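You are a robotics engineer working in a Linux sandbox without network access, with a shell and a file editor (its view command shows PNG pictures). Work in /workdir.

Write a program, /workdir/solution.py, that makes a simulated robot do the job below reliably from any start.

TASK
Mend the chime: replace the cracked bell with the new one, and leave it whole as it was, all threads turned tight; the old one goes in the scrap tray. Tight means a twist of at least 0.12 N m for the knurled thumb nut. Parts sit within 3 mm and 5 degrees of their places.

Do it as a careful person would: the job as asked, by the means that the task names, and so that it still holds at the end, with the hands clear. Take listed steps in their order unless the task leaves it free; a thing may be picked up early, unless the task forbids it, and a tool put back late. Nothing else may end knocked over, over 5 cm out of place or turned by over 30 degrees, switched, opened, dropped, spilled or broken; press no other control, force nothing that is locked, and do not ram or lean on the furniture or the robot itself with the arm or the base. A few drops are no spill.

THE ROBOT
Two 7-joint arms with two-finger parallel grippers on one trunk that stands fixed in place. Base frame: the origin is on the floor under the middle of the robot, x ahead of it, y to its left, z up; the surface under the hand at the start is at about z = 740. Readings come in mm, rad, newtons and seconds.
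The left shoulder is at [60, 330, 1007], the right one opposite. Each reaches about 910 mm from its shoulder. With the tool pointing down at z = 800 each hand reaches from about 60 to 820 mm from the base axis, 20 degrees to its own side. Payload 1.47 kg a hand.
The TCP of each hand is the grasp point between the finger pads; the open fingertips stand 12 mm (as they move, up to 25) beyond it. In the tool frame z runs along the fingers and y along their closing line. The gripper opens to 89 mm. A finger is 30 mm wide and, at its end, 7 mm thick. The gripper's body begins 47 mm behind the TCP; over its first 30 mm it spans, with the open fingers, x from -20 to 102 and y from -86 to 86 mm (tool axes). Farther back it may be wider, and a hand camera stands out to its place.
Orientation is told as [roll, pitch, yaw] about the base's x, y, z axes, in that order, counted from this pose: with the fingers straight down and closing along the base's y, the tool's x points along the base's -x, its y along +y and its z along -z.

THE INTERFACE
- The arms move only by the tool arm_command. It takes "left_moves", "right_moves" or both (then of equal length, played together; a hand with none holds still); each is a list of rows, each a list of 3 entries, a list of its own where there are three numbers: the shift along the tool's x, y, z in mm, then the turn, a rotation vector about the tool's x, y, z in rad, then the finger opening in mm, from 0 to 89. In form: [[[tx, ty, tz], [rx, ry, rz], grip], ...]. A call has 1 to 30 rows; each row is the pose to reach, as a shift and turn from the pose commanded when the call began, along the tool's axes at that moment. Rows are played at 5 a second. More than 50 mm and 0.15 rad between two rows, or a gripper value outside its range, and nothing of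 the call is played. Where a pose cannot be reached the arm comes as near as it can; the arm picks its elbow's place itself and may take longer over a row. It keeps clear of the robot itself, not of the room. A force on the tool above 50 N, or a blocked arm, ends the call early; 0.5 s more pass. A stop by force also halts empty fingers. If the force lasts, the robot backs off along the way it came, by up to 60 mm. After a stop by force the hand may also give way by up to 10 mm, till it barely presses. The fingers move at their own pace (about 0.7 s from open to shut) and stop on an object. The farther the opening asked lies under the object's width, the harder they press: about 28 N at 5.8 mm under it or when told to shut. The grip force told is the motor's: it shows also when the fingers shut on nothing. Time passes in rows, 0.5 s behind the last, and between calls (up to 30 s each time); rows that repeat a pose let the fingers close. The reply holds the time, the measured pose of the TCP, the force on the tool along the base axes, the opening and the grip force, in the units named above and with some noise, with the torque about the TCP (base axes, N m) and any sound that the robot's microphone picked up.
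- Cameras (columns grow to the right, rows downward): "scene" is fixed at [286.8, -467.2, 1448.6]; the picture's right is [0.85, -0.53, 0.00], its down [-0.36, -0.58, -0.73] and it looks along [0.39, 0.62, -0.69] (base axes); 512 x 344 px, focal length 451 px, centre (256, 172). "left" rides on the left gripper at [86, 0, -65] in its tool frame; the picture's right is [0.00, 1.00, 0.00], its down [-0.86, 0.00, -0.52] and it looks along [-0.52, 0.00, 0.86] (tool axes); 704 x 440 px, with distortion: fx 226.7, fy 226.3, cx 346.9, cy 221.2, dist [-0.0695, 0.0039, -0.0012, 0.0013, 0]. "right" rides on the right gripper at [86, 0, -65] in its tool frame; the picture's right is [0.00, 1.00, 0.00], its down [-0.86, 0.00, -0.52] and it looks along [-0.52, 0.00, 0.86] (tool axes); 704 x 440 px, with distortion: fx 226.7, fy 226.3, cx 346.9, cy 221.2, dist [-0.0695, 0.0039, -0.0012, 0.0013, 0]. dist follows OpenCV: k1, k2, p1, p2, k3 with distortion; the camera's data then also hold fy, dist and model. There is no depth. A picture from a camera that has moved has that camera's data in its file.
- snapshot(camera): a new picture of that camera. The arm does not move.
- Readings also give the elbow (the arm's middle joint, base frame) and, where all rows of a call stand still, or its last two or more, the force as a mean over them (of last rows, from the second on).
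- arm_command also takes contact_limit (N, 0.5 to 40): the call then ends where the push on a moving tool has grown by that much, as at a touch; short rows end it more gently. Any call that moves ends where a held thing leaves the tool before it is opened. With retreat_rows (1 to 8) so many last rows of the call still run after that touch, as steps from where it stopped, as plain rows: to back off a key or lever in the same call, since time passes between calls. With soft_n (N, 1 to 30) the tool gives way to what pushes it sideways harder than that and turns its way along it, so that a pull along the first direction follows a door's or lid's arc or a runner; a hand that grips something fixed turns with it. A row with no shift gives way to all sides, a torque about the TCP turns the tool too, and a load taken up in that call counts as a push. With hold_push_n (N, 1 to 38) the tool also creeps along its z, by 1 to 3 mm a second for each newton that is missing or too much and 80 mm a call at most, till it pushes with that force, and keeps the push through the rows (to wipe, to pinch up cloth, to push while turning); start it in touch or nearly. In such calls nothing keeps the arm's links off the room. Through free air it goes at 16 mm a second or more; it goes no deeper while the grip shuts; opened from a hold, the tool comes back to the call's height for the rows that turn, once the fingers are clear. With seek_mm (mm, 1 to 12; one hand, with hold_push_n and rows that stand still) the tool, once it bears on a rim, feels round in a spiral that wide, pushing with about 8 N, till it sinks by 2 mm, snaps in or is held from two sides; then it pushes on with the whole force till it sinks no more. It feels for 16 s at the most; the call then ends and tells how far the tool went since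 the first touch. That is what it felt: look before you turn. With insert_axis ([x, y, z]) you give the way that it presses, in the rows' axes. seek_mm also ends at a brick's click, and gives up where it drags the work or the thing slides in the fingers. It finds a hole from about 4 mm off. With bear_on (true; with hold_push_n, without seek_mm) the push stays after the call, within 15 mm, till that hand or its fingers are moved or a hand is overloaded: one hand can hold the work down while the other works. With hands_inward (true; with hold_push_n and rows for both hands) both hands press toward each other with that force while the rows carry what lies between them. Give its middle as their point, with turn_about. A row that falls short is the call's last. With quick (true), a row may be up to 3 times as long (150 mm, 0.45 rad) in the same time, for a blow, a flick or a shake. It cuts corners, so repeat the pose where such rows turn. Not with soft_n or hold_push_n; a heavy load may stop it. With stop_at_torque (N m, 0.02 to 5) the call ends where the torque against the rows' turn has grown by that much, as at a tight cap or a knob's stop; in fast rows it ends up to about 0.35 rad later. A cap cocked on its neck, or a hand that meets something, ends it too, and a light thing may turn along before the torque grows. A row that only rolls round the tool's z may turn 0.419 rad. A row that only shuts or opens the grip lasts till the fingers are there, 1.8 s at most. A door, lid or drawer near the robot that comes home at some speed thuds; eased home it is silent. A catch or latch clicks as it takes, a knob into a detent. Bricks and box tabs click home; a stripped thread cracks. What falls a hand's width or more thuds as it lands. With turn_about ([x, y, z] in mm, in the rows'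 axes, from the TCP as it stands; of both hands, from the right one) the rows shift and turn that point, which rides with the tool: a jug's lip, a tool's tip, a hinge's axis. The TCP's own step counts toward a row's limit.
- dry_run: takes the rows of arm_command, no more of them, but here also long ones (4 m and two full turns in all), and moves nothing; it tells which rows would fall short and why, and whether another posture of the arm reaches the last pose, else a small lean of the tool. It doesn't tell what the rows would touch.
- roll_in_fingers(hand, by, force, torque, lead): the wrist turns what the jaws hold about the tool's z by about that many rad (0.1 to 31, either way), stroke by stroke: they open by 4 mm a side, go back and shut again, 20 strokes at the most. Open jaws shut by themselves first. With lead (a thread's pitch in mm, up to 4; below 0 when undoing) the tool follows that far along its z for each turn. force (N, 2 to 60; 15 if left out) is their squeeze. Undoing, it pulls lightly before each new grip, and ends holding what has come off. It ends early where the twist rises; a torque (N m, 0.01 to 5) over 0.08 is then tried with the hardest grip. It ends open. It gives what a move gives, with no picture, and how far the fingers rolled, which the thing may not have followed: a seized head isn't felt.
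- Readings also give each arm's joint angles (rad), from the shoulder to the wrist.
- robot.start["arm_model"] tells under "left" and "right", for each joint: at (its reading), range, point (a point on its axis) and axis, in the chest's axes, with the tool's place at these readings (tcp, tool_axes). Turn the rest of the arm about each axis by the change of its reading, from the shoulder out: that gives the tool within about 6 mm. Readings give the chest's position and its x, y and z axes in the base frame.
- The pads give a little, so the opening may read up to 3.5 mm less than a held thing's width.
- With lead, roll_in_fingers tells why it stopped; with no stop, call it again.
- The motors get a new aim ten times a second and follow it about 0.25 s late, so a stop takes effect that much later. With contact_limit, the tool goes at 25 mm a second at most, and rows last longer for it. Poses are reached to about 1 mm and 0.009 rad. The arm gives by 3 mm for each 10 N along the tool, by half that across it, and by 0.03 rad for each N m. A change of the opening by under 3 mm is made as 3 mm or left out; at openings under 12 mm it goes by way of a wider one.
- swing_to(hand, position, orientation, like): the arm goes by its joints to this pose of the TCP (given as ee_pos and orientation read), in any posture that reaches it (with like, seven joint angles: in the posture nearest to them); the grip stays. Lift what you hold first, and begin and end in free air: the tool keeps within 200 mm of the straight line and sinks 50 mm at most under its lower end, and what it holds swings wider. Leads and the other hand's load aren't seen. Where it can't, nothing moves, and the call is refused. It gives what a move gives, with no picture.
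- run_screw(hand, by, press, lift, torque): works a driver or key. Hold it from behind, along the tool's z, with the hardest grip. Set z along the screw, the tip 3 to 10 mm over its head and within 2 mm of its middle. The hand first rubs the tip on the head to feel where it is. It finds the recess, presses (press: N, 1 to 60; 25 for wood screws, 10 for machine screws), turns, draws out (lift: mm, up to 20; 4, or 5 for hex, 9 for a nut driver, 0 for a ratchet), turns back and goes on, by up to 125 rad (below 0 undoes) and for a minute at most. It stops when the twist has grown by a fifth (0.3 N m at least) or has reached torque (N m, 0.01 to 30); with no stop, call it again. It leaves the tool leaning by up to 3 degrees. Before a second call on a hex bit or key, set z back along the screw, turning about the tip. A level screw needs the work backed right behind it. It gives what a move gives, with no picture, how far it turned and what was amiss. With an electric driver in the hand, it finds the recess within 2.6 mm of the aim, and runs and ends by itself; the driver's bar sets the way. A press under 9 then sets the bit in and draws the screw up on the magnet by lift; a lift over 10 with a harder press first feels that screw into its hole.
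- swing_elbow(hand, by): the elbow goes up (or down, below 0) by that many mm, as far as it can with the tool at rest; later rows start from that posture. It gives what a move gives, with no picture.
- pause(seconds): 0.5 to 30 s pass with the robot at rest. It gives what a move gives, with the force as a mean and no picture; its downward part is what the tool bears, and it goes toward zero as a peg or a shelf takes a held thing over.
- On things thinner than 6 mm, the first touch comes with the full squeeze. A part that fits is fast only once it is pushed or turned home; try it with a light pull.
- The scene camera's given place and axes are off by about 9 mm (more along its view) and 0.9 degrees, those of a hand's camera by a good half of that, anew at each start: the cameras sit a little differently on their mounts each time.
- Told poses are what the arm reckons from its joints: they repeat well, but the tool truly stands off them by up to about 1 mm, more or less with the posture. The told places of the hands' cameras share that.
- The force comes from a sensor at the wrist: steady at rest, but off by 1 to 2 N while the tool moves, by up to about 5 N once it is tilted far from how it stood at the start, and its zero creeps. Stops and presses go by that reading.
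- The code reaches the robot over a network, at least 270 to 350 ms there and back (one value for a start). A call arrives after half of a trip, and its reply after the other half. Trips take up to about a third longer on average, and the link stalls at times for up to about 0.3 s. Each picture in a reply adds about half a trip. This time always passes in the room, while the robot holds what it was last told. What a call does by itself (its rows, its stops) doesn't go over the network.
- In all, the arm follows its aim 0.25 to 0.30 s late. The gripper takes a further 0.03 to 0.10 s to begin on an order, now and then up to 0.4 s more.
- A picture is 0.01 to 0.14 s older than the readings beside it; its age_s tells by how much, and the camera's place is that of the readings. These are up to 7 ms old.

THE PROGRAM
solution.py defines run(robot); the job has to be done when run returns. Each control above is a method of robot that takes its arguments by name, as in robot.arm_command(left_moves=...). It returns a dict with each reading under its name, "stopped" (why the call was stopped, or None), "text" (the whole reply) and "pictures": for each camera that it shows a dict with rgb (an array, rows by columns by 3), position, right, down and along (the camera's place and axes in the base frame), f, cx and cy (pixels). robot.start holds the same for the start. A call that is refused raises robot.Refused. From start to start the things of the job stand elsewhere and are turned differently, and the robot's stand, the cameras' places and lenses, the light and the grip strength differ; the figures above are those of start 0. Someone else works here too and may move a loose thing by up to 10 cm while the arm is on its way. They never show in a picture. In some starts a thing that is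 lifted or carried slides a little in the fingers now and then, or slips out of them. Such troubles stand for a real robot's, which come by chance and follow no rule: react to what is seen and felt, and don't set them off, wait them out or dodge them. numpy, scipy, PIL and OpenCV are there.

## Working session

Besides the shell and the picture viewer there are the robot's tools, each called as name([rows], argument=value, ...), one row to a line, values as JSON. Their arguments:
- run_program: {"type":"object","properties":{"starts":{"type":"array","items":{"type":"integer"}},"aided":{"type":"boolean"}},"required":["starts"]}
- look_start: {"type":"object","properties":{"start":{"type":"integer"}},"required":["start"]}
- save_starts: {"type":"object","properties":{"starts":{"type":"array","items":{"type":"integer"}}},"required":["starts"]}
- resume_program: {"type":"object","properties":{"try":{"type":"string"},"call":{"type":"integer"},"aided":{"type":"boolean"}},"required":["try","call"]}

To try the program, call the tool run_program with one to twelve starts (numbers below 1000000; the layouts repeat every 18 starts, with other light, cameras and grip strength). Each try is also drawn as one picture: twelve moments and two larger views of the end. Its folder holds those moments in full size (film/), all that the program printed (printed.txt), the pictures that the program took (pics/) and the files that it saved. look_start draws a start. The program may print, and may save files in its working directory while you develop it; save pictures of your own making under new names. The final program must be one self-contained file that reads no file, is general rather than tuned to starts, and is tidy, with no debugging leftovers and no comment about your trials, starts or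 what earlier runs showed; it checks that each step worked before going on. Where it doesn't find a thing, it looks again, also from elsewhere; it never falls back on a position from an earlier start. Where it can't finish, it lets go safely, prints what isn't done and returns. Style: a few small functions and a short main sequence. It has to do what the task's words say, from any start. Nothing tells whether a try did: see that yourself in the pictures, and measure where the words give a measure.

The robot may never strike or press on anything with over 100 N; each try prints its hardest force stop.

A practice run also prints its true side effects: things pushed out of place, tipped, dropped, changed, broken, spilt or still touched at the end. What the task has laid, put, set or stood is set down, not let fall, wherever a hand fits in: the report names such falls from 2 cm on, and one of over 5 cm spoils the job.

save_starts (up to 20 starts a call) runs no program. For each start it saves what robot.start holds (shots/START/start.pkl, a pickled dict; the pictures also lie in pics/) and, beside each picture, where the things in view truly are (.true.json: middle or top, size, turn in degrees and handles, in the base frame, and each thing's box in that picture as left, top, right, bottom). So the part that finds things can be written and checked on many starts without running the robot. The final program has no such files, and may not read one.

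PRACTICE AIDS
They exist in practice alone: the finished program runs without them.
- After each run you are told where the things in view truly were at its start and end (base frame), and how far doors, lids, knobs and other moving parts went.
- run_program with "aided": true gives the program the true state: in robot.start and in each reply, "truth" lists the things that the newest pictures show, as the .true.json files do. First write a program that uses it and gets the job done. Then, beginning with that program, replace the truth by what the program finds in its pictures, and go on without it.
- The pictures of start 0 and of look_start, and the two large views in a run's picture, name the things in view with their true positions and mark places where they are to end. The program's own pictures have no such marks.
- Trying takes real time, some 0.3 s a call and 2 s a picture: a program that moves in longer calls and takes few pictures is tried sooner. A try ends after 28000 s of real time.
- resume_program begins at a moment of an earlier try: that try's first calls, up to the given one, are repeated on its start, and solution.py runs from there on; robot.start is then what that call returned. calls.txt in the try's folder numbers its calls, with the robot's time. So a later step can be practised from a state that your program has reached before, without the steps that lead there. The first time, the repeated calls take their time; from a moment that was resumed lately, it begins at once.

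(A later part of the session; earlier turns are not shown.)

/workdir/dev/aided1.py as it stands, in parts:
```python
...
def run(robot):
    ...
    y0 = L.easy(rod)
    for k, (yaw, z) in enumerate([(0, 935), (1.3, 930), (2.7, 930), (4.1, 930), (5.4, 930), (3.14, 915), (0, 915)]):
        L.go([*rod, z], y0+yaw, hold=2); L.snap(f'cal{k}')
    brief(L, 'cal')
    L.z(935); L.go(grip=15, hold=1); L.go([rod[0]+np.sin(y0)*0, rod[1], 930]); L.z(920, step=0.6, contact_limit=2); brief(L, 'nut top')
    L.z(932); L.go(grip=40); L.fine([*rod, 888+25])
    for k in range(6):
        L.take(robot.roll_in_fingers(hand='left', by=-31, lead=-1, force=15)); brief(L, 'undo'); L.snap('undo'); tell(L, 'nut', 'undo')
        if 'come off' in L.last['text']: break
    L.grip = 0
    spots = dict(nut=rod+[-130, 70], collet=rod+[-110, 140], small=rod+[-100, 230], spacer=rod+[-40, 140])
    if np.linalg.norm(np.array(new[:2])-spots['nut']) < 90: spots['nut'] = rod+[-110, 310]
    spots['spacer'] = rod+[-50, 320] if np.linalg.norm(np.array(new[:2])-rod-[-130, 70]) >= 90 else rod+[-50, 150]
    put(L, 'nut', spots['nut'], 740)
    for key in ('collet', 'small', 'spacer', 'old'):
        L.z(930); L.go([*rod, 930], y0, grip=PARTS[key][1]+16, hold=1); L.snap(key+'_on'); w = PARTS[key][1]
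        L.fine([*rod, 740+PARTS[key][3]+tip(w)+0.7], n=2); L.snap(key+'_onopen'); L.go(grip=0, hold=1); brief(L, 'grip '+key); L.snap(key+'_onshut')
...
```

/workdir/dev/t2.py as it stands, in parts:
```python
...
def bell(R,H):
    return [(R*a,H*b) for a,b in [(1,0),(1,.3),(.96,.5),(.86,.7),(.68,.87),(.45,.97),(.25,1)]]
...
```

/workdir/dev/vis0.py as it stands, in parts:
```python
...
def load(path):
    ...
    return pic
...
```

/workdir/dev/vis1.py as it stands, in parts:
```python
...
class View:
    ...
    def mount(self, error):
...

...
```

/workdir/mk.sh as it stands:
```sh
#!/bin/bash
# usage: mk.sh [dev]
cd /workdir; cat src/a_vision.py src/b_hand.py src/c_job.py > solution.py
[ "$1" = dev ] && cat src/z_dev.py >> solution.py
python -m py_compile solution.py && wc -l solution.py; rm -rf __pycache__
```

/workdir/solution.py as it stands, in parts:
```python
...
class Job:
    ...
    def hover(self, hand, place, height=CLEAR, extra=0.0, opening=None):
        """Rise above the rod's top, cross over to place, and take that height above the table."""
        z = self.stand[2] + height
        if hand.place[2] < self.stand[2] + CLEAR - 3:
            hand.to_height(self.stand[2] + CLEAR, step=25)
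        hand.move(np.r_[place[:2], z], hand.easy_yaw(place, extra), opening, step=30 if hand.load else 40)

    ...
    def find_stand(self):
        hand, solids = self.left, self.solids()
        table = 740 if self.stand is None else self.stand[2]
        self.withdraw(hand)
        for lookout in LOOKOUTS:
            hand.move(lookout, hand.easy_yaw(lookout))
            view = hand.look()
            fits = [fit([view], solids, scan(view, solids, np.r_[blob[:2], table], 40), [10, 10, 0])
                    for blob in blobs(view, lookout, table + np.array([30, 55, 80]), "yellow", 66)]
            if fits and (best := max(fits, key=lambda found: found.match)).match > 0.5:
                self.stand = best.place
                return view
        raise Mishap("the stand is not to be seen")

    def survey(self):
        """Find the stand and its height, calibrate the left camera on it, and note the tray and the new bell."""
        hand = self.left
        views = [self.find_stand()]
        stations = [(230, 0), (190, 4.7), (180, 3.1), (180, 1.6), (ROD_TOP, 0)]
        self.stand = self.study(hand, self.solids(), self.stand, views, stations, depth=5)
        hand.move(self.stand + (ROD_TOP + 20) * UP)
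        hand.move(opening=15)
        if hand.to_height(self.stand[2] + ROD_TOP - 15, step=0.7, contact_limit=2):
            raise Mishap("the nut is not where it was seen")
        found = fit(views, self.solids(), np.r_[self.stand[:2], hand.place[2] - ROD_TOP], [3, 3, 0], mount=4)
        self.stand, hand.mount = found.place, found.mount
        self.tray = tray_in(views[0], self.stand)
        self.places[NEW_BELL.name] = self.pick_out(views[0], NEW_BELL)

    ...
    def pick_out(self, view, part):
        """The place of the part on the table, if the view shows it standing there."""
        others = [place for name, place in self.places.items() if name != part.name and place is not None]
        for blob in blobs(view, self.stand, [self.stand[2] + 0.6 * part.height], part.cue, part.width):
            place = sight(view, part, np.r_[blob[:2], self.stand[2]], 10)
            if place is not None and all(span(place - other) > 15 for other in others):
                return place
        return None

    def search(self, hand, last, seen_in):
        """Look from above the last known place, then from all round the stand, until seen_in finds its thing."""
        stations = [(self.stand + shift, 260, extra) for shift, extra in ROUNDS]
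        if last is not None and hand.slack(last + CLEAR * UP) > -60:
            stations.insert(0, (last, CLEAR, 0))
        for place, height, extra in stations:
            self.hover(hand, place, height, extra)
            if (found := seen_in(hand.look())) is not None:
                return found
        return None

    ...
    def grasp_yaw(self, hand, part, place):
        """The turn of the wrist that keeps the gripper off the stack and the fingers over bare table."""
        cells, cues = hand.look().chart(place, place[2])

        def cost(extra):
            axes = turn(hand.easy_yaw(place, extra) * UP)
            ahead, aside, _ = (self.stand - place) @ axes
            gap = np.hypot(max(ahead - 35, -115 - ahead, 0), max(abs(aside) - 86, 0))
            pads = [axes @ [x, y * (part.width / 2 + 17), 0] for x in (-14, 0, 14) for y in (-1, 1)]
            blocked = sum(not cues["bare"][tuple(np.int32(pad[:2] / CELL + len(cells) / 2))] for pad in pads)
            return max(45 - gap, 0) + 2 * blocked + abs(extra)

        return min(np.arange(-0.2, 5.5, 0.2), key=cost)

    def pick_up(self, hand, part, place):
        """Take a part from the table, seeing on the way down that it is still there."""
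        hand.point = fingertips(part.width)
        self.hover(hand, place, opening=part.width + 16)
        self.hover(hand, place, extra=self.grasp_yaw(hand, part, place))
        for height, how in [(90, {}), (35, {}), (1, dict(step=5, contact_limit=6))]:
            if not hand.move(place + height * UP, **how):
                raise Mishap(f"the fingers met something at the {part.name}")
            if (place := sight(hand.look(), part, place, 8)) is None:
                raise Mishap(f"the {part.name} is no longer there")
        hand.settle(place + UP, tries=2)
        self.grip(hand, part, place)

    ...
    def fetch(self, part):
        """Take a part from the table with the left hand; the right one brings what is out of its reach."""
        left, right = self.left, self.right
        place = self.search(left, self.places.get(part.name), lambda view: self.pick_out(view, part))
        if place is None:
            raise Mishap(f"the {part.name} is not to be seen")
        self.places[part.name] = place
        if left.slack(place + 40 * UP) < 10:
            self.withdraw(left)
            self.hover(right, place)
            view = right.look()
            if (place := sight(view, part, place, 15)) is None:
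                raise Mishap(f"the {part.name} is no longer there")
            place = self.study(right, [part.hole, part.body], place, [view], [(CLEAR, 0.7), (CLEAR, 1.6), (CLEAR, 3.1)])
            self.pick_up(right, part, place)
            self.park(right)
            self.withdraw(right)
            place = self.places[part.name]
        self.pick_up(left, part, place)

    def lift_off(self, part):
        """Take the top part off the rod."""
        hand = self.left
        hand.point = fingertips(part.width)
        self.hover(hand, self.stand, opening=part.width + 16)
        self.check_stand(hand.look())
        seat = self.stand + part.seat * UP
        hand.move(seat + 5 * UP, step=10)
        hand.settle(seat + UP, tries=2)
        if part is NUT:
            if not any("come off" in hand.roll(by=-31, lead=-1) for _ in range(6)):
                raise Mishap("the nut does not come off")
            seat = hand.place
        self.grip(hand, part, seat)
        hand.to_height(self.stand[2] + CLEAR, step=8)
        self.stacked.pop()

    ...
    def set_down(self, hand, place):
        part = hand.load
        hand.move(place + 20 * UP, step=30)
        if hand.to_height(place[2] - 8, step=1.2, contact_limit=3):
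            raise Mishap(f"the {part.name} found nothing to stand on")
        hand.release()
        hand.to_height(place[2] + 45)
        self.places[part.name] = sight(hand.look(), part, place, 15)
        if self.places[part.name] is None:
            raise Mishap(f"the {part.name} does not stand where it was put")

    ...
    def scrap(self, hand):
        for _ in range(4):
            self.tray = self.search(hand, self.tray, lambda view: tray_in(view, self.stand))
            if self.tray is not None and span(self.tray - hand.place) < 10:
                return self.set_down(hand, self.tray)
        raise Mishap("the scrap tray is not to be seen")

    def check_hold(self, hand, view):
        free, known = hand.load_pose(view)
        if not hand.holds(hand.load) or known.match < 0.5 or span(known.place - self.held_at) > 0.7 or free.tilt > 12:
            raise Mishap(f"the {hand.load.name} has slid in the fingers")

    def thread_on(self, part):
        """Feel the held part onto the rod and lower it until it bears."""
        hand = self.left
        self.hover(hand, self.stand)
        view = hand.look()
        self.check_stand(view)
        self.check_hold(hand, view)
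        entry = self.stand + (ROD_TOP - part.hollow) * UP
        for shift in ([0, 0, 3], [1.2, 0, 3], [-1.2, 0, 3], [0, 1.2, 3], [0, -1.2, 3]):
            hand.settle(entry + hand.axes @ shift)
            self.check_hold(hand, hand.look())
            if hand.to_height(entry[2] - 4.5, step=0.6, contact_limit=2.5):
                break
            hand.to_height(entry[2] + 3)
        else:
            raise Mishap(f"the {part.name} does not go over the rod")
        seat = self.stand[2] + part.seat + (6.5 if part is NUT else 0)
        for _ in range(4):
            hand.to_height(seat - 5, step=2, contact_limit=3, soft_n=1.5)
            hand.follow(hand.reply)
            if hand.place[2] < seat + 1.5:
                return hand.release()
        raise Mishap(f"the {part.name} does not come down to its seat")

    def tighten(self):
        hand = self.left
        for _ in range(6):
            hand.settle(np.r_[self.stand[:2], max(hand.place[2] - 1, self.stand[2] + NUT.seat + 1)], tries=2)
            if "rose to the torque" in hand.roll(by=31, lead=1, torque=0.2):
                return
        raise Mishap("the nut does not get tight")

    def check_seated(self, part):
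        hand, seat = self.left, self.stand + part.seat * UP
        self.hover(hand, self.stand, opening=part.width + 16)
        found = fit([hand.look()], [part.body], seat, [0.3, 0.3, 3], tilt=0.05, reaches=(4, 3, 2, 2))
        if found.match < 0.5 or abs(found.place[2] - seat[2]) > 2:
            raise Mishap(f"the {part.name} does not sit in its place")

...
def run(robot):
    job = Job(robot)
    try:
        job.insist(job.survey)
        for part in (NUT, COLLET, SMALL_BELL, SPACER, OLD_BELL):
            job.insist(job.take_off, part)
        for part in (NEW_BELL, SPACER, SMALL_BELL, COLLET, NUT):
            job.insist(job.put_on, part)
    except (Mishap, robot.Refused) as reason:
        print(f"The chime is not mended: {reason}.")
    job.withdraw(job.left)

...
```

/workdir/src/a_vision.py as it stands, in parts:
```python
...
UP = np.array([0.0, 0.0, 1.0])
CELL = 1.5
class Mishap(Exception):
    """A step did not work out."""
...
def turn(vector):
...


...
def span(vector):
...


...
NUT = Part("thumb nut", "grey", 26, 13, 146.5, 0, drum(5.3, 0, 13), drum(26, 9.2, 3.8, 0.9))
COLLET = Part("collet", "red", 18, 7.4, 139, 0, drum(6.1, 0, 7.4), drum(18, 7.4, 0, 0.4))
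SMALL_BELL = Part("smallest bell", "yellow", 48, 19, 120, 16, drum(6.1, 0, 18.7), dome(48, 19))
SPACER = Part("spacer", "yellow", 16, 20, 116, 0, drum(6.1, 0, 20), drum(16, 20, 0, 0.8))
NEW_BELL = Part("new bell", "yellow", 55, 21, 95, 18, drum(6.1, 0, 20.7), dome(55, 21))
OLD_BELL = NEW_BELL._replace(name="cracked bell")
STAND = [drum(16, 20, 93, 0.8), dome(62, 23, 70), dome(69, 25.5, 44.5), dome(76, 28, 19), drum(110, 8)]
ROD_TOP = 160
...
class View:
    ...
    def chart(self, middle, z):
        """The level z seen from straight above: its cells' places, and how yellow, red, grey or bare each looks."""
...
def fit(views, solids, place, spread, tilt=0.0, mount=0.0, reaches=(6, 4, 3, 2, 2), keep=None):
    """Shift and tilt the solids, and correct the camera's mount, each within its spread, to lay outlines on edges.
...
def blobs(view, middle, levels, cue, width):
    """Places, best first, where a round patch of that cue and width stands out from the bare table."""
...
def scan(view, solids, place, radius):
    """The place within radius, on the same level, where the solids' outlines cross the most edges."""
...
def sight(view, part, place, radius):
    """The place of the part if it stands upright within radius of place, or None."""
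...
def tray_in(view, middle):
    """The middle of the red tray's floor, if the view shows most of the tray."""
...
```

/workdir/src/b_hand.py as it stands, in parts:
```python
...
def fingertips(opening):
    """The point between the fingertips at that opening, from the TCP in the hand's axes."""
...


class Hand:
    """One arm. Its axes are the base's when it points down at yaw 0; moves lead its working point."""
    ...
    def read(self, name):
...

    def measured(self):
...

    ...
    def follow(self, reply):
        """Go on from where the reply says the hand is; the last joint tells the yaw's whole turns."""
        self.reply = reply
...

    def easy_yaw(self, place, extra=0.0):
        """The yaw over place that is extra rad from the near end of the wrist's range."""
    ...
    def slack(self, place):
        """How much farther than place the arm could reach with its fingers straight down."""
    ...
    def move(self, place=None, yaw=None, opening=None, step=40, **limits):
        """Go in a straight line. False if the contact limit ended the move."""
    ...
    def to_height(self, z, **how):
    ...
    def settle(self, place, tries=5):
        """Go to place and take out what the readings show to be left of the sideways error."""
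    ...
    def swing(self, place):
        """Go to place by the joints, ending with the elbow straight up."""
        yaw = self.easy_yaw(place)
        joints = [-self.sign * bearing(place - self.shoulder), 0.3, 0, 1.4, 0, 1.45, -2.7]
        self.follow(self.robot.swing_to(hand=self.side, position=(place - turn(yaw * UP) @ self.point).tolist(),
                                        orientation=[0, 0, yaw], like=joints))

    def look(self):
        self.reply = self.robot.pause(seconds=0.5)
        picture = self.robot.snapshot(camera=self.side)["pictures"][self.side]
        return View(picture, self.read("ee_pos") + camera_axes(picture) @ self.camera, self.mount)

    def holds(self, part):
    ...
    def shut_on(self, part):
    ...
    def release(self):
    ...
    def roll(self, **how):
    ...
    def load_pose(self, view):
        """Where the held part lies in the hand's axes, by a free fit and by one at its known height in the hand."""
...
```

```bash
cd /workdir && python - <<'E'
p='src/b_hand.py'; s=open(p).read()
s=s.replace("""    def look(self):
""","""    def feel_for_hole(self):
        rows = [[[0, 0, 0], [0, 0, 0], self.opening]] * 2
        self.follow(self.robot.arm_command(**{f"{self.side}_moves": rows}, hold_push_n=4, seek_mm=2))

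    def look(self):
""")
open(p,'w').write(s)
E
cat > src/c_job.py <<'E'


# ---------------------------------------------------------------- the job

LOOKOUTS = np.array([[600, 120, 1025], [520, -80, 1025], [500, 220, 1025]])
RIGHT_HOME = np.array([560, -520, 1035])
# Shifts from the stand.
LEFT_HOME = [-100, 220, 295]
ROUNDS = [([-60, 60, 0], 0), ([-80, -110, 0], 0), ([0, 0, 0], 1.6), ([0, 0, 0], 3.2), ([0, 0, 0], 4.8)]
PARKING = {"left": [-70, 130, 0], "right": [-120, -60, 0]}
CLEAR = ROD_TOP + 13


class Job:
    def __init__(self, robot):
        self.left, self.right = Hand(robot, "left"), Hand(robot, "right")
        self.stand = self.tray = None
        self.stand_lost = True
        self.stacked = [OLD_BELL, SPACER, SMALL_BELL, COLLET, NUT]
        self.places = {}

    def solids(self):
        return [part.body + part.seat * UP for part in self.stacked[::-1]] + STAND

    def hover(self, hand, place, height=CLEAR, extra=0.0, opening=None):
        """Rise above the rod's top, cross over to place, and take that height above the table."""
        if hand.place[2] < self.stand[2] + CLEAR - 3:
            hand.to_height(self.stand[2] + CLEAR, step=25)
        hand.move(np.r_[place[:2], self.stand[2] + height], hand.easy_yaw(place, extra), opening,
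                  step=30 if hand.load else 40)

    def withdraw(self, hand):
        hand.swing(RIGHT_HOME if hand is self.right else self.stand + LEFT_HOME)

    # Finding things

    def calibrate(self, hand, views, shift, stations, spread):
        """Look at the stand from several (height, turn) stations; fit its place and the camera's mount."""
        place = self.stand
        for height, extra in stations:
            self.hover(hand, place + shift, height, extra, opening=89)
            views.append(hand.look())
            found = fit(views, self.solids(), place, spread, mount=4, reaches=(12, 9, 6, 4, 3, 2))
            place = found.place
        if found.match < 0.65:
            raise Mishap("the views of the stand do not agree")
        self.stand, hand.mount = found.place, found.mount

    def find_stand(self):
        hand, solids = self.left, self.solids()
        table = 740 if self.stand is None else self.stand[2]
        for lookout in LOOKOUTS:
            hand.swing(lookout)
            view = hand.look()
            fits = [fit([view], solids, scan(view, solids, np.r_[blob[:2], table], 40), [10, 10, 0])
                    for blob in blobs(view, lookout, table + np.array([30, 55, 80]), "yellow", 66)]
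            if fits and (best := max(fits, key=lambda found: found.match)).match > 0.5:
                self.stand = best.place
                return view
        raise Mishap("the stand is not to be seen")

    def survey(self):
        """Find the stand and its height, calibrate the left camera on it, and note the tray and the new bell."""
        hand = self.left
        views = [self.find_stand()]
        self.calibrate(hand, views, 0, [(230, 0), (190, 4.7), (180, 3.1), (180, 1.6), (ROD_TOP, 0)], [10, 10, 5])
        hand.move(self.stand + (ROD_TOP + 20) * UP)
        hand.move(opening=15)
        if hand.to_height(self.stand[2] + ROD_TOP - 15, step=0.7, contact_limit=2):
            raise Mishap("the nut is not where it was seen")
        found = fit(views, self.solids(), np.r_[self.stand[:2], hand.place[2] - ROD_TOP], [3, 3, 0], mount=4)
        self.stand, hand.mount = found.place, found.mount
        self.tray = tray_in(views[0], self.stand)
        self.places[NEW_BELL.name] = self.pick_out(views[0], NEW_BELL)

    def over_stand(self, opening=None):
        """The view from above the rod, after following the stand if it has been moved."""
        for _ in range(4):
            self.hover(self.left, self.stand, opening=opening)
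            view = self.left.look()
            found = fit([view], self.solids(), self.stand, [3, 3, 0])
            if found.match < 0.6:
                self.find_stand()
            elif span(found.place - self.stand) > 1:
                self.stand = found.place
            else:
                return view
        raise Mishap("the stand does not keep its place")

    def pick_out(self, view, part):
        """The place of the part on the table, if the view shows it standing there."""
        others = [place for name, place in self.places.items() if name != part.name and place is not None]
        for blob in blobs(view, self.stand, [self.stand[2] + 0.6 * part.height], part.cue, part.width):
            place = sight(view, part, np.r_[blob[:2], self.stand[2]], 10)
            if place is not None and all(span(place - other) > 15 for other in others):
                return place
        return None

    def search(self, hand, last, seen_in):
        """Look from above the last known place, then from all round the stand, until seen_in finds its thing."""
        stations = [(self.stand + shift, 260, extra) for shift, extra in ROUNDS]
        if last is not None and hand.slack(last + CLEAR * UP) > -60:
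            stations.insert(0, (last, CLEAR, 0))
        for place, height, extra in stations:
            self.hover(hand, place, height, extra)
            if (found := seen_in(hand.look())) is not None:
                return found
        return None

    # Taking

    def grasp_yaw(self, hand, part, place):
        """The turn of the wrist that keeps the gripper off the stack and the fingers over bare table."""
        cells, cues = hand.look().chart(place, place[2])

        def cost(extra):
            axes = turn(hand.easy_yaw(place, extra) * UP)
            ahead, aside, _ = (self.stand - place) @ axes
            gap = np.hypot(max(ahead - 35, -115 - ahead, 0), max(abs(aside) - 86, 0))
            pads = [axes @ [x, y * (part.width / 2 + 17), 0] for x in (-14, 0, 14) for y in (-1, 1)]
            blocked = sum(not cues["bare"][tuple(np.int32(pad[:2] / CELL + len(cells) / 2))] for pad in pads)
            return max(45 - gap, 0) + 2 * blocked + abs(extra)

        return min(np.arange(-0.2, 5.5, 0.2), key=cost)

    def pick_up(self, hand, part, place):
        """Take a part from the table, seeing on the way down that it is still there."""
        hand.point = fingertips(part.width)
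        self.hover(hand, place, opening=part.width + 16)
        self.hover(hand, place, extra=self.grasp_yaw(hand, part, place))
        for height, how in [(90, {}), (35, {}), (1, dict(step=5, contact_limit=6))]:
            if not hand.move(place + height * UP, **how):
                raise Mishap(f"the fingers met something at the {part.name}")
            if (place := sight(hand.look(), part, place, 8)) is None:
                raise Mishap(f"the {part.name} is no longer there")
        hand.settle(place + UP, tries=2)
        hand.shut_on(part)
        self.note_hold(hand, place)

    def note_hold(self, hand, place):
        view = hand.look()
        tcp, axes = hand.measured()
        hand.point = (place - tcp) @ axes * [1, 0, 1]
        self.held_at = hand.load_pose(view)[1].place
        hand.point[0] = (hand.point[0] + self.held_at[0]) / 2

    def relay(self, part, place):
        """Let the right hand stand a part where the left one reaches it."""
        right = self.right
        self.withdraw(self.left)
        if not right.mount.any():
            self.calibrate(right, [], [-90, -40, 0], [(260, 0), (180, 0), (180, 1)], [0, 0, 0])
        self.pick_up(right, part, place)
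        self.park(right)
        self.withdraw(right)

    def fetch(self, part):
        """Take a part from the table; if it is nowhere to be seen, the next try feels for it on the rod."""
        place = self.search(self.left, self.places.get(part.name), lambda view: self.pick_out(view, part))
        if place is None:
            self.stacked.append(part)
            raise Mishap(f"the {part.name} is not to be seen")
        self.places[part.name] = place
        if self.left.slack(place + 40 * UP) < 10:
            self.relay(part, place)
        self.pick_up(self.left, part, self.places[part.name])
        del self.places[part.name]

    def lift_off(self, part):
        """Take the top part off the rod; if it is not there, the next try looks for it on the table."""
        hand = self.left
        hand.point = fingertips(part.width)
        self.over_stand(opening=part.width + 16)
        seat = self.stand + part.seat * UP
        self.stacked.pop()
        if not hand.move(seat + UP, step=5, contact_limit=6):
            raise Mishap(f"the fingers met something at the {part.name}")
        hand.settle(seat + UP, tries=2)
        hand.shut_on(part)
        if part is NUT:
            self.unscrew()
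            seat = hand.place
        self.note_hold(hand, seat)
        hand.to_height(self.stand[2] + CLEAR, step=8)

    def unscrew(self):
        hand = self.left
        hand.release()
        if not any("come off" in hand.roll(by=-31, lead=-1) for _ in range(6)):
            raise Mishap("the nut does not come off")
        hand.shut_on(NUT)

    def take(self, part):
        self.lift_off(part) if self.stacked[-1:] == [part] else self.fetch(part)

    # Putting

    def set_down(self, hand, place):
        part = hand.load
        hand.move(place + 20 * UP, step=30)
        if hand.to_height(place[2] - 8, step=1.2, contact_limit=3):
            raise Mishap(f"the {part.name} found nothing to stand on")
        hand.release()
        hand.to_height(place[2] + 45)
        self.places[part.name] = place
        if sight(hand.look(), part, place, 15) is None:
            raise Mishap(f"the {part.name} does not stand where it was put")

    def park(self, hand):
        """Stand the held part on bare table beside the stand, well back from the table's edge."""
        wish = self.stand + PARKING[hand.side]
        self.hover(hand, wish)
        cells, cues = hand.look().chart(wish, wish[2])
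        room = distance_transform_edt(cues["bare"]) * CELL - hand.load.width / 2
        cramped = np.maximum(30 - room, 0) + np.maximum(135 - span(cells - self.stand), 0)
        cost = span((cells - wish) * [1.5, 1, 0]) + 10 * cramped + 1000 * (self.left.slack(cells + 40 * UP) < 20)
        spot = cells.reshape(-1, 3)[np.argmin(cost)]
        self.hover(hand, spot)
        self.set_down(hand, spot)

    def scrap(self, hand):
        for _ in range(4):
            self.tray = self.search(hand, self.tray, lambda view: tray_in(view, self.stand))
            if self.tray is not None and span(self.tray - hand.place) < 10:
                return self.set_down(hand, self.tray)
        raise Mishap("the scrap tray is not to be seen")

    def check_hold(self, hand, view):
        free, known = hand.load_pose(view)
        if not hand.holds(hand.load) or known.match < 0.5 or span(known.place - self.held_at) > 0.7 or free.tilt > 12:
            raise Mishap(f"the {hand.load.name} has slid in the fingers")

    def thread_on(self, part):
        """Feel the held part onto the rod and lower it until it bears."""
        hand = self.left
        self.check_hold(hand, self.over_stand())
        entry = self.stand + (ROD_TOP - part.hollow) * UP
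        hand.settle(entry + 3 * UP, tries=3)
        self.check_hold(hand, hand.look())
        if not hand.to_height(entry[2] - 4.5, step=0.6, contact_limit=2.5):
            hand.feel_for_hole()
        if hand.place[2] > entry[2] - 3.5:
            raise Mishap(f"the {part.name} does not go over the rod")
        seat = self.stand[2] + part.seat + (6.5 if part is NUT else 0)
        for _ in range(4):
            if hand.place[2] < seat + 1:
                self.stacked.append(part)
                return hand.release()
            hand.to_height(seat - 5, step=2, contact_limit=3, soft_n=1.5)
            hand.follow(hand.reply)
        raise Mishap(f"the {part.name} does not come down to its seat")

    def tighten(self):
        hand = self.left
        for _ in range(6):
            hand.settle(np.r_[self.stand[:2], max(hand.place[2] - 1, self.stand[2] + NUT.seat + 1)], tries=2)
            if "rose to the torque" in hand.roll(by=31, lead=1, torque=0.2):
                return
        raise Mishap("the nut does not get tight")

    def check_seated(self, part):
        view, seat = self.over_stand(opening=part.width + 16), self.stand + part.seat * UP
        found = fit([view], [part.body], seat, [0.3, 0.3, 3], tilt=0.05, reaches=(4, 3, 2, 2))
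        if found.match < 0.5 or abs(found.place[2] - seat[2]) > 2:
            raise Mishap(f"the {part.name} does not sit in its place")

    # Steps

    def take_off(self, part):
        self.take(part)
        self.scrap(self.left) if part is OLD_BELL else self.park(self.left)

    def put_on(self, part):
        self.take(part)
        self.thread_on(part)
        if part is NUT:
            self.tighten()
        self.check_seated(part)

    def let_go(self):
        """Stand whatever is still held on the table, and note where a lost part was last felt."""
        for hand in (self.right, self.left):
            if hand.load and hand.holds(hand.load):
                self.park(hand)
            elif hand.load:
                self.places[hand.load.name], hand.load = np.r_[hand.place[:2], self.stand[2]], None
            if hand is self.right and span(hand.place - RIGHT_HOME) > 20:
                self.withdraw(hand)

    def insist(self, step, *arguments):
        for tries_left in range(7, -1, -1):
            try:
                self.let_go()
                return step(*arguments)
            except Mishap:
                if not tries_left:
                    raise


def run(robot):
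    job = Job(robot)
    try:
        job.insist(job.survey)
        for part in (NUT, COLLET, SMALL_BELL, SPACER, OLD_BELL):
            job.insist(job.take_off, part)
        for part in (NEW_BELL, SPACER, SMALL_BELL, COLLET, NUT):
            job.insist(job.put_on, part)
    except (Mishap, robot.Refused) as reason:
        print(f"The chime is not mended: {reason}.")
    job.withdraw(job.left)
E
python - <<'E'
p='/workdir/src/b_hand.py'; s=open(p).read()
s=s.replace('''        """Go to place by the joints, ending with the elbow straight up."""
''','''        """Rise, then go to place by the joints, ending with the elbow straight up."""
        if self.place[2] < 980:
            self.to_height(990)
''')
open(p,'w').write(s)
E
./mk.sh dev; grep -h "thread_on>to_height" runs/01[34]_start*/log.txt | grep -v "92[0-9]\.[0-9]\]" | awk '{print $7,$8}' | tr -d '[]' | awk '{print ($1>800&&$1<1000)?$1:$2}' | sort -n | tr '\n' ' '
```

```text
707 solution.py
856.3 856.8 857.9 858.3 858.3 858.7 880.5 881.1 881.5 881.6 881.8 882.9 883.2 883.3 883.5 883.5 884.3 884.3 899.7 899.8 900.1 900.5 901. 901.3 902.4 902.7 903. 903.2 903.5 903.8 903.8 904.1 904.4 904.5 904.6 906. 910.7 910.8 911. 917.6 917.8 918. 918.4 918.7 919.5 921. 924. 928. 
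```

```bash
cd /workdir && sed -i 's/if hand.place\[2\] < seat + 1:/if hand.place[2] < seat + 1.5:/' src/c_job.py && ./mk.sh dev
```

```text
707 solution.py
```

run_program(starts=[44,48,49,50,51,52,53,54], aided=true)

```text
start 44: the program ran to its end; ended at 925 s after 374 calls; force stops 0; side effects: none; picture: runs/016_start44/film.png
truly, at the start (base frame, mm): largest bell middle [670.0, -10.0, 773.0], turned -90.0 degrees; second largest bell middle [670.0, -10.0, 797.0], turned -90.0 degrees; middle bell middle [670.0, -10.0, 821.0], turned -90.0 degrees; new bell middle [638.0, -199.0, 751.0], turned 130.0 degrees; smallest bell middle [670.0, -10.0, 869.0], turned -90.0 degrees; red fibre collet middle [670.0, -10.0, 883.0], turned -90.0 degrees; knurled thumb nut middle [670.0, -10.0, 893.0], turned -90.0 degrees; cracked bell middle [670.0, -10.0, 845.0], turned -90.0 degrees; scrap top [730.0, 210.0, 744.0], turned -90.0 degrees
truly, at the end (base frame, mm): largest bell middle [670.0, -10.0, 773.0], turned -90.0 degrees; second largest bell middle [670.0, -10.0, 797.0], turned -90.0 degrees; middle bell middle [670.0, -10.0, 821.0], turned -90.0 degrees; new bell middle [670.0, -10.0, 845.0], turned 154.0 degrees; smallest bell middle [670.0, -10.0, 869.0], turned -90.0 degrees; red fibre collet middle [670.0, -10.0, 882.0], turned -89.0 degrees; knurled thumb nut middle [670.0, -10.0, 893.0], turned 34.0 degrees; cracked bell middle [733.0, 212.0, 755.0], turned -66.0 degrees; scrap top [730.0, 210.0, 744.0], turned -90.0 degrees; warning wheel middle [543.0, -468.0, 777.0], turned -90.0 degrees; great wheel middle [605.0, -503.0, 777.0], turned -90.0 degrees; pin wheel middle [605.0, -433.0, 777.0], turned -90.0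 degrees; fly arbor middle [543.0, -398.0, 777.0], turned -90.0 degrees; strike train block middle [575.0, -455.0, 748.0], turned -90.0 degrees; front plate with pillars middle [670.0, -660.0, 782.0], turned -90.0 degrees; scrap tray middle [730.0, 210.0, 752.0], turned -90.0 degrees

start 48: the program ran to its end; ended at 836 s after 339 calls; force stops 0; side effects: none; picture: runs/016_start48/film.png
truly, at the start (base frame, mm): largest bell middle [620.0, 40.0, 773.0], turned -90.0 degrees; second largest bell middle [620.0, 40.0, 797.0], turned -90.0 degrees; middle bell middle [620.0, 40.0, 821.0], turned -90.0 degrees; new bell middle [497.0, -48.0, 751.0], turned -47.0 degrees; smallest bell middle [620.0, 40.0, 869.0], turned -90.0 degrees; knurled thumb nut middle [620.0, 40.0, 893.0], turned -90.0 degrees; cracked bell middle [620.0, 40.0, 845.0], turned -90.0 degrees; scrap top [680.0, 260.0, 744.0], turned -90.0 degrees; fly arbor middle [493.0, -348.0, 777.0], turned -90.0 degrees
truly, at the end (base frame, mm): largest bell middle [620.0, 40.0, 773.0], turned -90.0 degrees; second largest bell middle [620.0, 40.0, 797.0], turned -90.0 degrees; middle bell middle [620.0, 40.0, 821.0], turned -90.0 degrees; new bell middle [620.0, 39.0, 845.0], turned -34.0 degrees; smallest bell middle [620.0, 40.0, 869.0], turned -84.0 degrees; red fibre collet middle [620.0, 40.0, 882.0], turned -89.0 degrees; knurled thumb nut middle [620.0, 40.0, 893.0], turned 32.0 degrees; cracked bell middle [682.0, 262.0, 755.0], turned -69.0 degrees; scrap top [680.0, 260.0, 744.0], turned -90.0 degrees; great wheel middle [555.0, -453.0, 777.0], turned -90.0 degrees; warning wheel middle [493.0, -418.0, 777.0], turned -90.0 degrees; pin wheel middle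 [555.0, -383.0, 777.0], turned -90.0 degrees; front plate with pillars middle [620.0, -610.0, 782.0], turned -90.0 degrees; fly arbor middle [493.0, -348.0, 777.0], turned -90.0 degrees; strike train block middle [525.0, -405.0, 748.0], turned -90.0 degrees; scrap tray middle [680.0, 260.0, 752.0], turned -90.0 degrees

start 49: the program ran to its end; ended at 991 s after 426 calls; force stops 0; side effects: none; picture: runs/016_start49/film.png
truly, at the start (base frame, mm): largest bell middle [620.0, 40.0, 773.0], turned -90.0 degrees; second largest bell middle [620.0, 40.0, 797.0], turned -90.0 degrees; middle bell middle [620.0, 40.0, 821.0], turned -90.0 degrees; new bell middle [650.0, -83.0, 751.0], turned 65.0 degrees; smallest bell middle [620.0, 40.0, 869.0], turned -90.0 degrees; red fibre collet middle [620.0, 40.0, 883.0], turned -90.0 degrees; knurled thumb nut middle [620.0, 40.0, 893.0], turned -90.0 degrees; cracked bell middle [620.0, 40.0, 845.0], turned -90.0 degrees; scrap top [680.0, 260.0, 744.0], turned -90.0 degrees; bell stand middle [620.0, 40.0, 820.0], turned -90.0 degrees; fly arbor middle [493.0, -348.0, 777.0], turned -90.0 degrees; scrap tray middle [680.0, 260.0, 752.0], turned -90.0 degrees
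truly, at the end (base frame, mm): largest bell middle [620.0, 40.0, 773.0], turned -90.0 degrees; second largest bell middle [620.0, 40.0, 797.0], turned -90.0 degrees; middle bell middle [620.0, 40.0, 821.0], turned -90.0 degrees; new bell middle [620.0, 40.0, 845.0], turned -65.0 degrees; smallest bell middle [620.0, 40.0, 869.0], turned -114.0 degrees; red fibre collet middle [620.0, 40.0, 882.0], turned -107.0 degrees; knurled thumb nut middle [620.0, 40.0, 893.0], turned 33.0 degrees; cracked bell middle [684.0, 261.0, 755.0], turned -63.0 degrees; scrap top [680.0, 260.0, 744.0], turned -90.0 degrees; great wheel middle [555.0, -453.0, 777.0], turned -90.0 degrees; warning wheel middle [493.0, -418.0, 777.0], turned -90.0 degrees; pin wheel middle [555.0, -383.0, 777.0], turned -90.0 degrees; front plate with pillars middle [620.0, -610.0, 782.0], turned -90.0 degrees; fly arbor middle [493.0, -348.0, 777.0], turned -90.0 degrees; strike train block middle [525.0, -405.0, 748.0], turned -90.0 degrees; scrap tray middle [680.0, 260.0, 752.0], turned -90.0 degrees
[84|317] mishap: stopped in row 4 (left hand): the held thing left the tool; the commanded pose is now the measured one
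[107|347] mishap: stopped in row 8 (left hand): the held thing left the tool; the commanded pose is now the measured one

start 50: the program ran to its end; ended at 927 s after 389 calls; force stops 0; side effects: none; picture: runs/016_start50/film.png
truly, at the start (base frame, mm): largest bell middle [620.0, 40.0, 773.0], turned -90.0 degrees; second largest bell middle [620.0, 40.0, 797.0], turned -90.0 degrees; middle bell middle [620.0, 40.0, 821.0], turned -90.0 degrees; new bell middle [553.0, -87.0, 751.0], turned -14.0 degrees; smallest bell middle [620.0, 40.0, 869.0], turned -90.0 degrees; red fibre collet middle [620.0, 40.0, 883.0], turned -90.0 degrees; knurled thumb nut middle [620.0, 40.0, 893.0], turned -90.0 degrees; cracked bell middle [620.0, 40.0, 845.0], turned -90.0 degrees; scrap top [680.0, 260.0, 744.0], turned -90.0 degrees; fly arbor middle [493.0, -348.0, 777.0], turned -90.0 degrees; bell stand middle [620.0, 40.0, 820.0], turned -90.0 degrees; pin wheel middle [555.0, -383.0, 777.0], turned -90.0 degrees; warning wheel middle [493.0, -418.0, 777.0], turned -90.0 degrees; strike train block middle [525.0, -405.0, 748.0], turned -90.0 degrees; scrap tray middle [680.0, 260.0, 752.0], turned -90.0 degrees
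truly, at the end (base frame, mm): largest bell middle [620.0, 40.0, 773.0], turned -90.0 degrees; second largest bell middle [620.0, 40.0, 797.0], turned -90.0 degrees; middle bell middle [620.0, 40.0, 821.0], turned -90.0 degrees; new bell middle [620.0, 40.0, 845.0], turned -2.0 degrees; smallest bell middle [620.0, 40.0, 869.0], turned -78.0 degrees; red fibre collet middle [620.0, 40.0, 882.0], turned -56.0 degrees; knurled thumb nut middle [620.0, 40.0, 893.0], turned 26.0 degrees; cracked bell middle [683.0, 260.0, 755.0], turned -69.0 degrees; scrap top [680.0, 260.0, 744.0], turned -90.0 degrees; great wheel middle [555.0, -453.0, 777.0], turned -90.0 degrees; warning wheel middle [493.0, -418.0, 777.0], turned -90.0 degrees; pin wheel middle [555.0, -383.0, 777.0], turned -90.0 degrees; front plate with pillars middle [620.0, -610.0, 782.0], turned -90.0 degrees; fly arbor middle [493.0, -348.0, 777.0], turned -90.0 degrees; strike train block middle [525.0, -405.0, 748.0], turned -90.0 degrees; scrap tray middle [680.0, 260.0, 752.0], turned -90.0 degrees
[69|292] mishap: stopped in row 7 (left hand): the held thing left the tool; the commanded pose is now the measured one
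[262|587] mishap: stopped in row 7 (left hand): the held thing left the tool; the commanded pose is now the measured one

start 51: the program ran to its end; ended at 874 s after 334 calls; force stops 0; side effects: none; picture: runs/016_start51/film.png
truly, at the start (base frame, mm): largest bell middle [620.0, 40.0, 773.0], turned -90.0 degrees; second largest bell middle [620.0, 40.0, 797.0], turned -90.0 degrees; middle bell middle [620.0, 40.0, 821.0], turned -90.0 degrees; new bell middle [462.0, -96.0, 751.0], turned -26.0 degrees; smallest bell middle [620.0, 40.0, 869.0], turned -90.0 degrees; red fibre collet middle [620.0, 40.0, 883.0], turned -90.0 degrees; knurled thumb nut middle [620.0, 40.0, 893.0], turned -90.0 degrees; cracked bell middle [620.0, 40.0, 845.0], turned -90.0 degrees; scrap top [680.0, 260.0, 744.0], turned -90.0 degrees; fly arbor middle [493.0, -348.0, 777.0], turned -90.0 degrees; bell stand middle [620.0, 40.0, 820.0], turned -90.0 degrees; warning wheel middle [493.0, -418.0, 777.0], turned -90.0 degrees; pin wheel middle [555.0, -383.0, 777.0], turned -90.0 degrees
truly, at the end (base frame, mm): largest bell middle [620.0, 40.0, 773.0], turned -90.0 degrees; second largest bell middle [620.0, 40.0, 797.0], turned -90.0 degrees; middle bell middle [620.0, 40.0, 821.0], turned -90.0 degrees; new bell middle [620.0, 40.0, 845.0], turned -7.0 degrees; smallest bell middle [620.0, 40.0, 869.0], turned -90.0 degrees; red fibre collet middle [620.0, 40.0, 882.0], turned -66.0 degrees; knurled thumb nut middle [620.0, 40.0, 893.0], turned 30.0 degrees; cracked bell middle [683.0, 261.0, 755.0], turned -69.0 degrees; scrap top [680.0, 260.0, 744.0], turned -90.0 degrees; great wheel middle [555.0, -453.0, 777.0], turned -90.0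 degrees; warning wheel middle [493.0, -418.0, 777.0], turned -90.0 degrees; pin wheel middle [555.0, -383.0, 777.0], turned -90.0 degrees; front plate with pillars middle [620.0, -610.0, 782.0], turned -90.0 degrees; fly arbor middle [493.0, -348.0, 777.0], turned -90.0 degrees; strike train block middle [525.0, -405.0, 748.0], turned -90.0 degrees; scrap tray middle [680.0, 260.0, 752.0], turned -90.0 degrees

start 52: the program ran to its end; ended at 760 s after 351 calls; force stops 0; side effects: none; picture: runs/016_start52/film.png
truly, at the start (base frame, mm): largest bell middle [720.0, 90.0, 773.0], turned -90.0 degrees; second largest bell middle [720.0, 90.0, 797.0], turned -90.0 degrees; middle bell middle [720.0, 90.0, 821.0], turned -90.0 degrees; new bell middle [621.0, -126.0, 751.0], turned 3.0 degrees; smallest bell middle [720.0, 90.0, 869.0], turned -90.0 degrees; red fibre collet middle [720.0, 90.0, 883.0], turned -90.0 degrees; knurled thumb nut middle [720.0, 90.0, 893.0], turned -90.0 degrees; cracked bell middle [720.0, 90.0, 845.0], turned -90.0 degrees; scrap top [780.0, 310.0, 744.0], turned -90.0 degrees
truly, at the end (base frame, mm): largest bell middle [720.0, 90.0, 773.0], turned -90.0 degrees; second largest bell middle [720.0, 90.0, 797.0], turned -90.0 degrees; middle bell middle [720.0, 90.0, 821.0], turned -90.0 degrees; boxwood spacer middle [720.0, 90.0, 843.0], turned -90.0 degrees; new bell middle [566.0, -20.0, 751.0], turned -48.0 degrees; boxwood spacer middle [602.0, 257.0, 750.0], turned -78.0 degrees; smallest bell middle [607.0, 164.0, 749.0], turned -89.0 degrees; red fibre collet middle [649.0, 281.0, 744.0], turned -85.0 degrees; knurled thumb nut middle [651.0, 220.0, 746.0], turned -44.0 degrees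; cracked bell middle [783.0, 312.0, 755.0], turned -71.0 degrees; scrap top [780.0, 310.0, 744.0], turned -90.0 degrees; warning wheel middle [593.0, -368.0, 777.0], turned -90.0 degrees; great wheel middle [655.0, -403.0, 777.0], turned -90.0 degrees; front plate with pillars middle [720.0, -560.0, 782.0], turned -90.0 degrees; scrap tray middle [780.0, 310.0, 752.0], turned -90.0 degrees; pin wheel middle [655.0, -333.0, 777.0], turned -90.0 degrees
[68|336] mishap: stopped in row 7 (left hand): the held thing left the tool; the commanded pose is now the measured one
[231|596] mishap: stopped in row 8 (left hand): the held thing left the tool; the commanded pose is now the measured one
[247|617] mishap: the new bell is no longer there
[264|641] mishap: the new bell is no longer there
[281|665] mishap: the new bell is no longer there
[298|688] mishap: the new bell is no longer there
[315|711] mishap: the new bell is no longer there
[332|733] mishap: the new bell is no longer there
[349|756] mishap: the new bell is no longer there
The chime is not mended: the new bell is no longer there.

start 53: the program ran to its end; ended at 960 s after 375 calls; force stops 0; side effects: none; picture: runs/016_start53/film.png
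truly, at the start (base frame, mm): largest bell middle [620.0, 40.0, 773.0], turned -90.0 degrees; second largest bell middle [620.0, 40.0, 797.0], turned -90.0 degrees; middle bell middle [620.0, 40.0, 821.0], turned -90.0 degrees; new bell middle [589.0, -210.0, 751.0], turned 152.0 degrees; smallest bell middle [620.0, 40.0, 869.0], turned -90.0 degrees; red fibre collet middle [620.0, 40.0, 883.0], turned -90.0 degrees; knurled thumb nut middle [620.0, 40.0, 893.0], turned -90.0 degrees; cracked bell middle [620.0, 40.0, 845.0], turned -90.0 degrees; scrap top [680.0, 260.0, 744.0], turned -90.0 degrees; fly arbor middle [493.0, -348.0, 777.0], turned -90.0 degrees
truly, at the end (base frame, mm): largest bell middle [620.0, 40.0, 773.0], turned -90.0 degrees; second largest bell middle [620.0, 40.0, 797.0], turned -90.0 degrees; middle bell middle [620.0, 40.0, 821.0], turned -90.0 degrees; new bell middle [620.0, 39.0, 845.0], turned -175.0 degrees; smallest bell middle [620.0, 40.0, 869.0], turned -89.0 degrees; red fibre collet middle [620.0, 40.0, 882.0], turned -90.0 degrees; knurled thumb nut middle [620.0, 40.0, 893.0], turned 34.0 degrees; cracked bell middle [683.0, 261.0, 755.0], turned -69.0 degrees; scrap top [680.0, 260.0, 744.0], turned -90.0 degrees; great wheel middle [555.0, -453.0, 777.0], turned -90.0 degrees; warning wheel middle [493.0, -418.0, 777.0], turned -90.0 degrees; pin wheel middle [555.0, -383.0, 777.0], turned -90.0 degrees; front plate with pillars middle [620.0, -610.0, 782.0], turned -90.0 degrees; fly arbor middle [493.0, -348.0, 777.0], turned -90.0 degrees; strike train block middle [525.0, -405.0, 748.0], turned -90.0 degrees; scrap tray middle [680.0, 260.0, 752.0], turned -90.0 degrees

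start 54: the program ran to its end; ended at 852 s after 334 calls; force stops 0; side effects: none; picture: runs/016_start54/film.png
truly, at the start (base frame, mm): largest bell middle [620.0, 40.0, 773.0], turned -90.0 degrees; second largest bell middle [620.0, 40.0, 797.0], turned -90.0 degrees; middle bell middle [620.0, 40.0, 821.0], turned -90.0 degrees; new bell middle [571.0, -157.0, 751.0], turned -23.0 degrees; smallest bell middle [620.0, 40.0, 869.0], turned -90.0 degrees; knurled thumb nut middle [620.0, 40.0, 893.0], turned -90.0 degrees; cracked bell middle [620.0, 40.0, 845.0], turned -90.0 degrees; scrap top [680.0, 260.0, 744.0], turned -90.0 degrees
truly, at the end (base frame, mm): largest bell middle [620.0, 40.0, 773.0], turned -90.0 degrees; second largest bell middle [620.0, 40.0, 797.0], turned -90.0 degrees; middle bell middle [620.0, 40.0, 821.0], turned -90.0 degrees; new bell middle [620.0, 40.0, 845.0], turned -13.0 degrees; smallest bell middle [620.0, 40.0, 869.0], turned -90.0 degrees; red fibre collet middle [620.0, 40.0, 882.0], turned -61.0 degrees; knurled thumb nut middle [620.0, 40.0, 893.0], turned 35.0 degrees; cracked bell middle [682.0, 263.0, 755.0], turned -68.0 degrees; scrap top [680.0, 260.0, 744.0], turned -90.0 degrees; great wheel middle [555.0, -453.0, 777.0], turned -90.0 degrees; warning wheel middle [493.0, -418.0, 777.0], turned -90.0 degrees; pin wheel middle [555.0, -383.0, 777.0], turned -90.0 degrees; front plate with pillars middle [620.0, -610.0, 782.0], turned -90.0 degrees; fly arbor middle [493.0, -348.0, 777.0], turned -90.0 degrees; strike train block middle [525.0, -405.0, 748.0], turned -90.0 degrees; scrap tray middle [680.0, 260.0, 752.0], turned -90.0 degrees
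```

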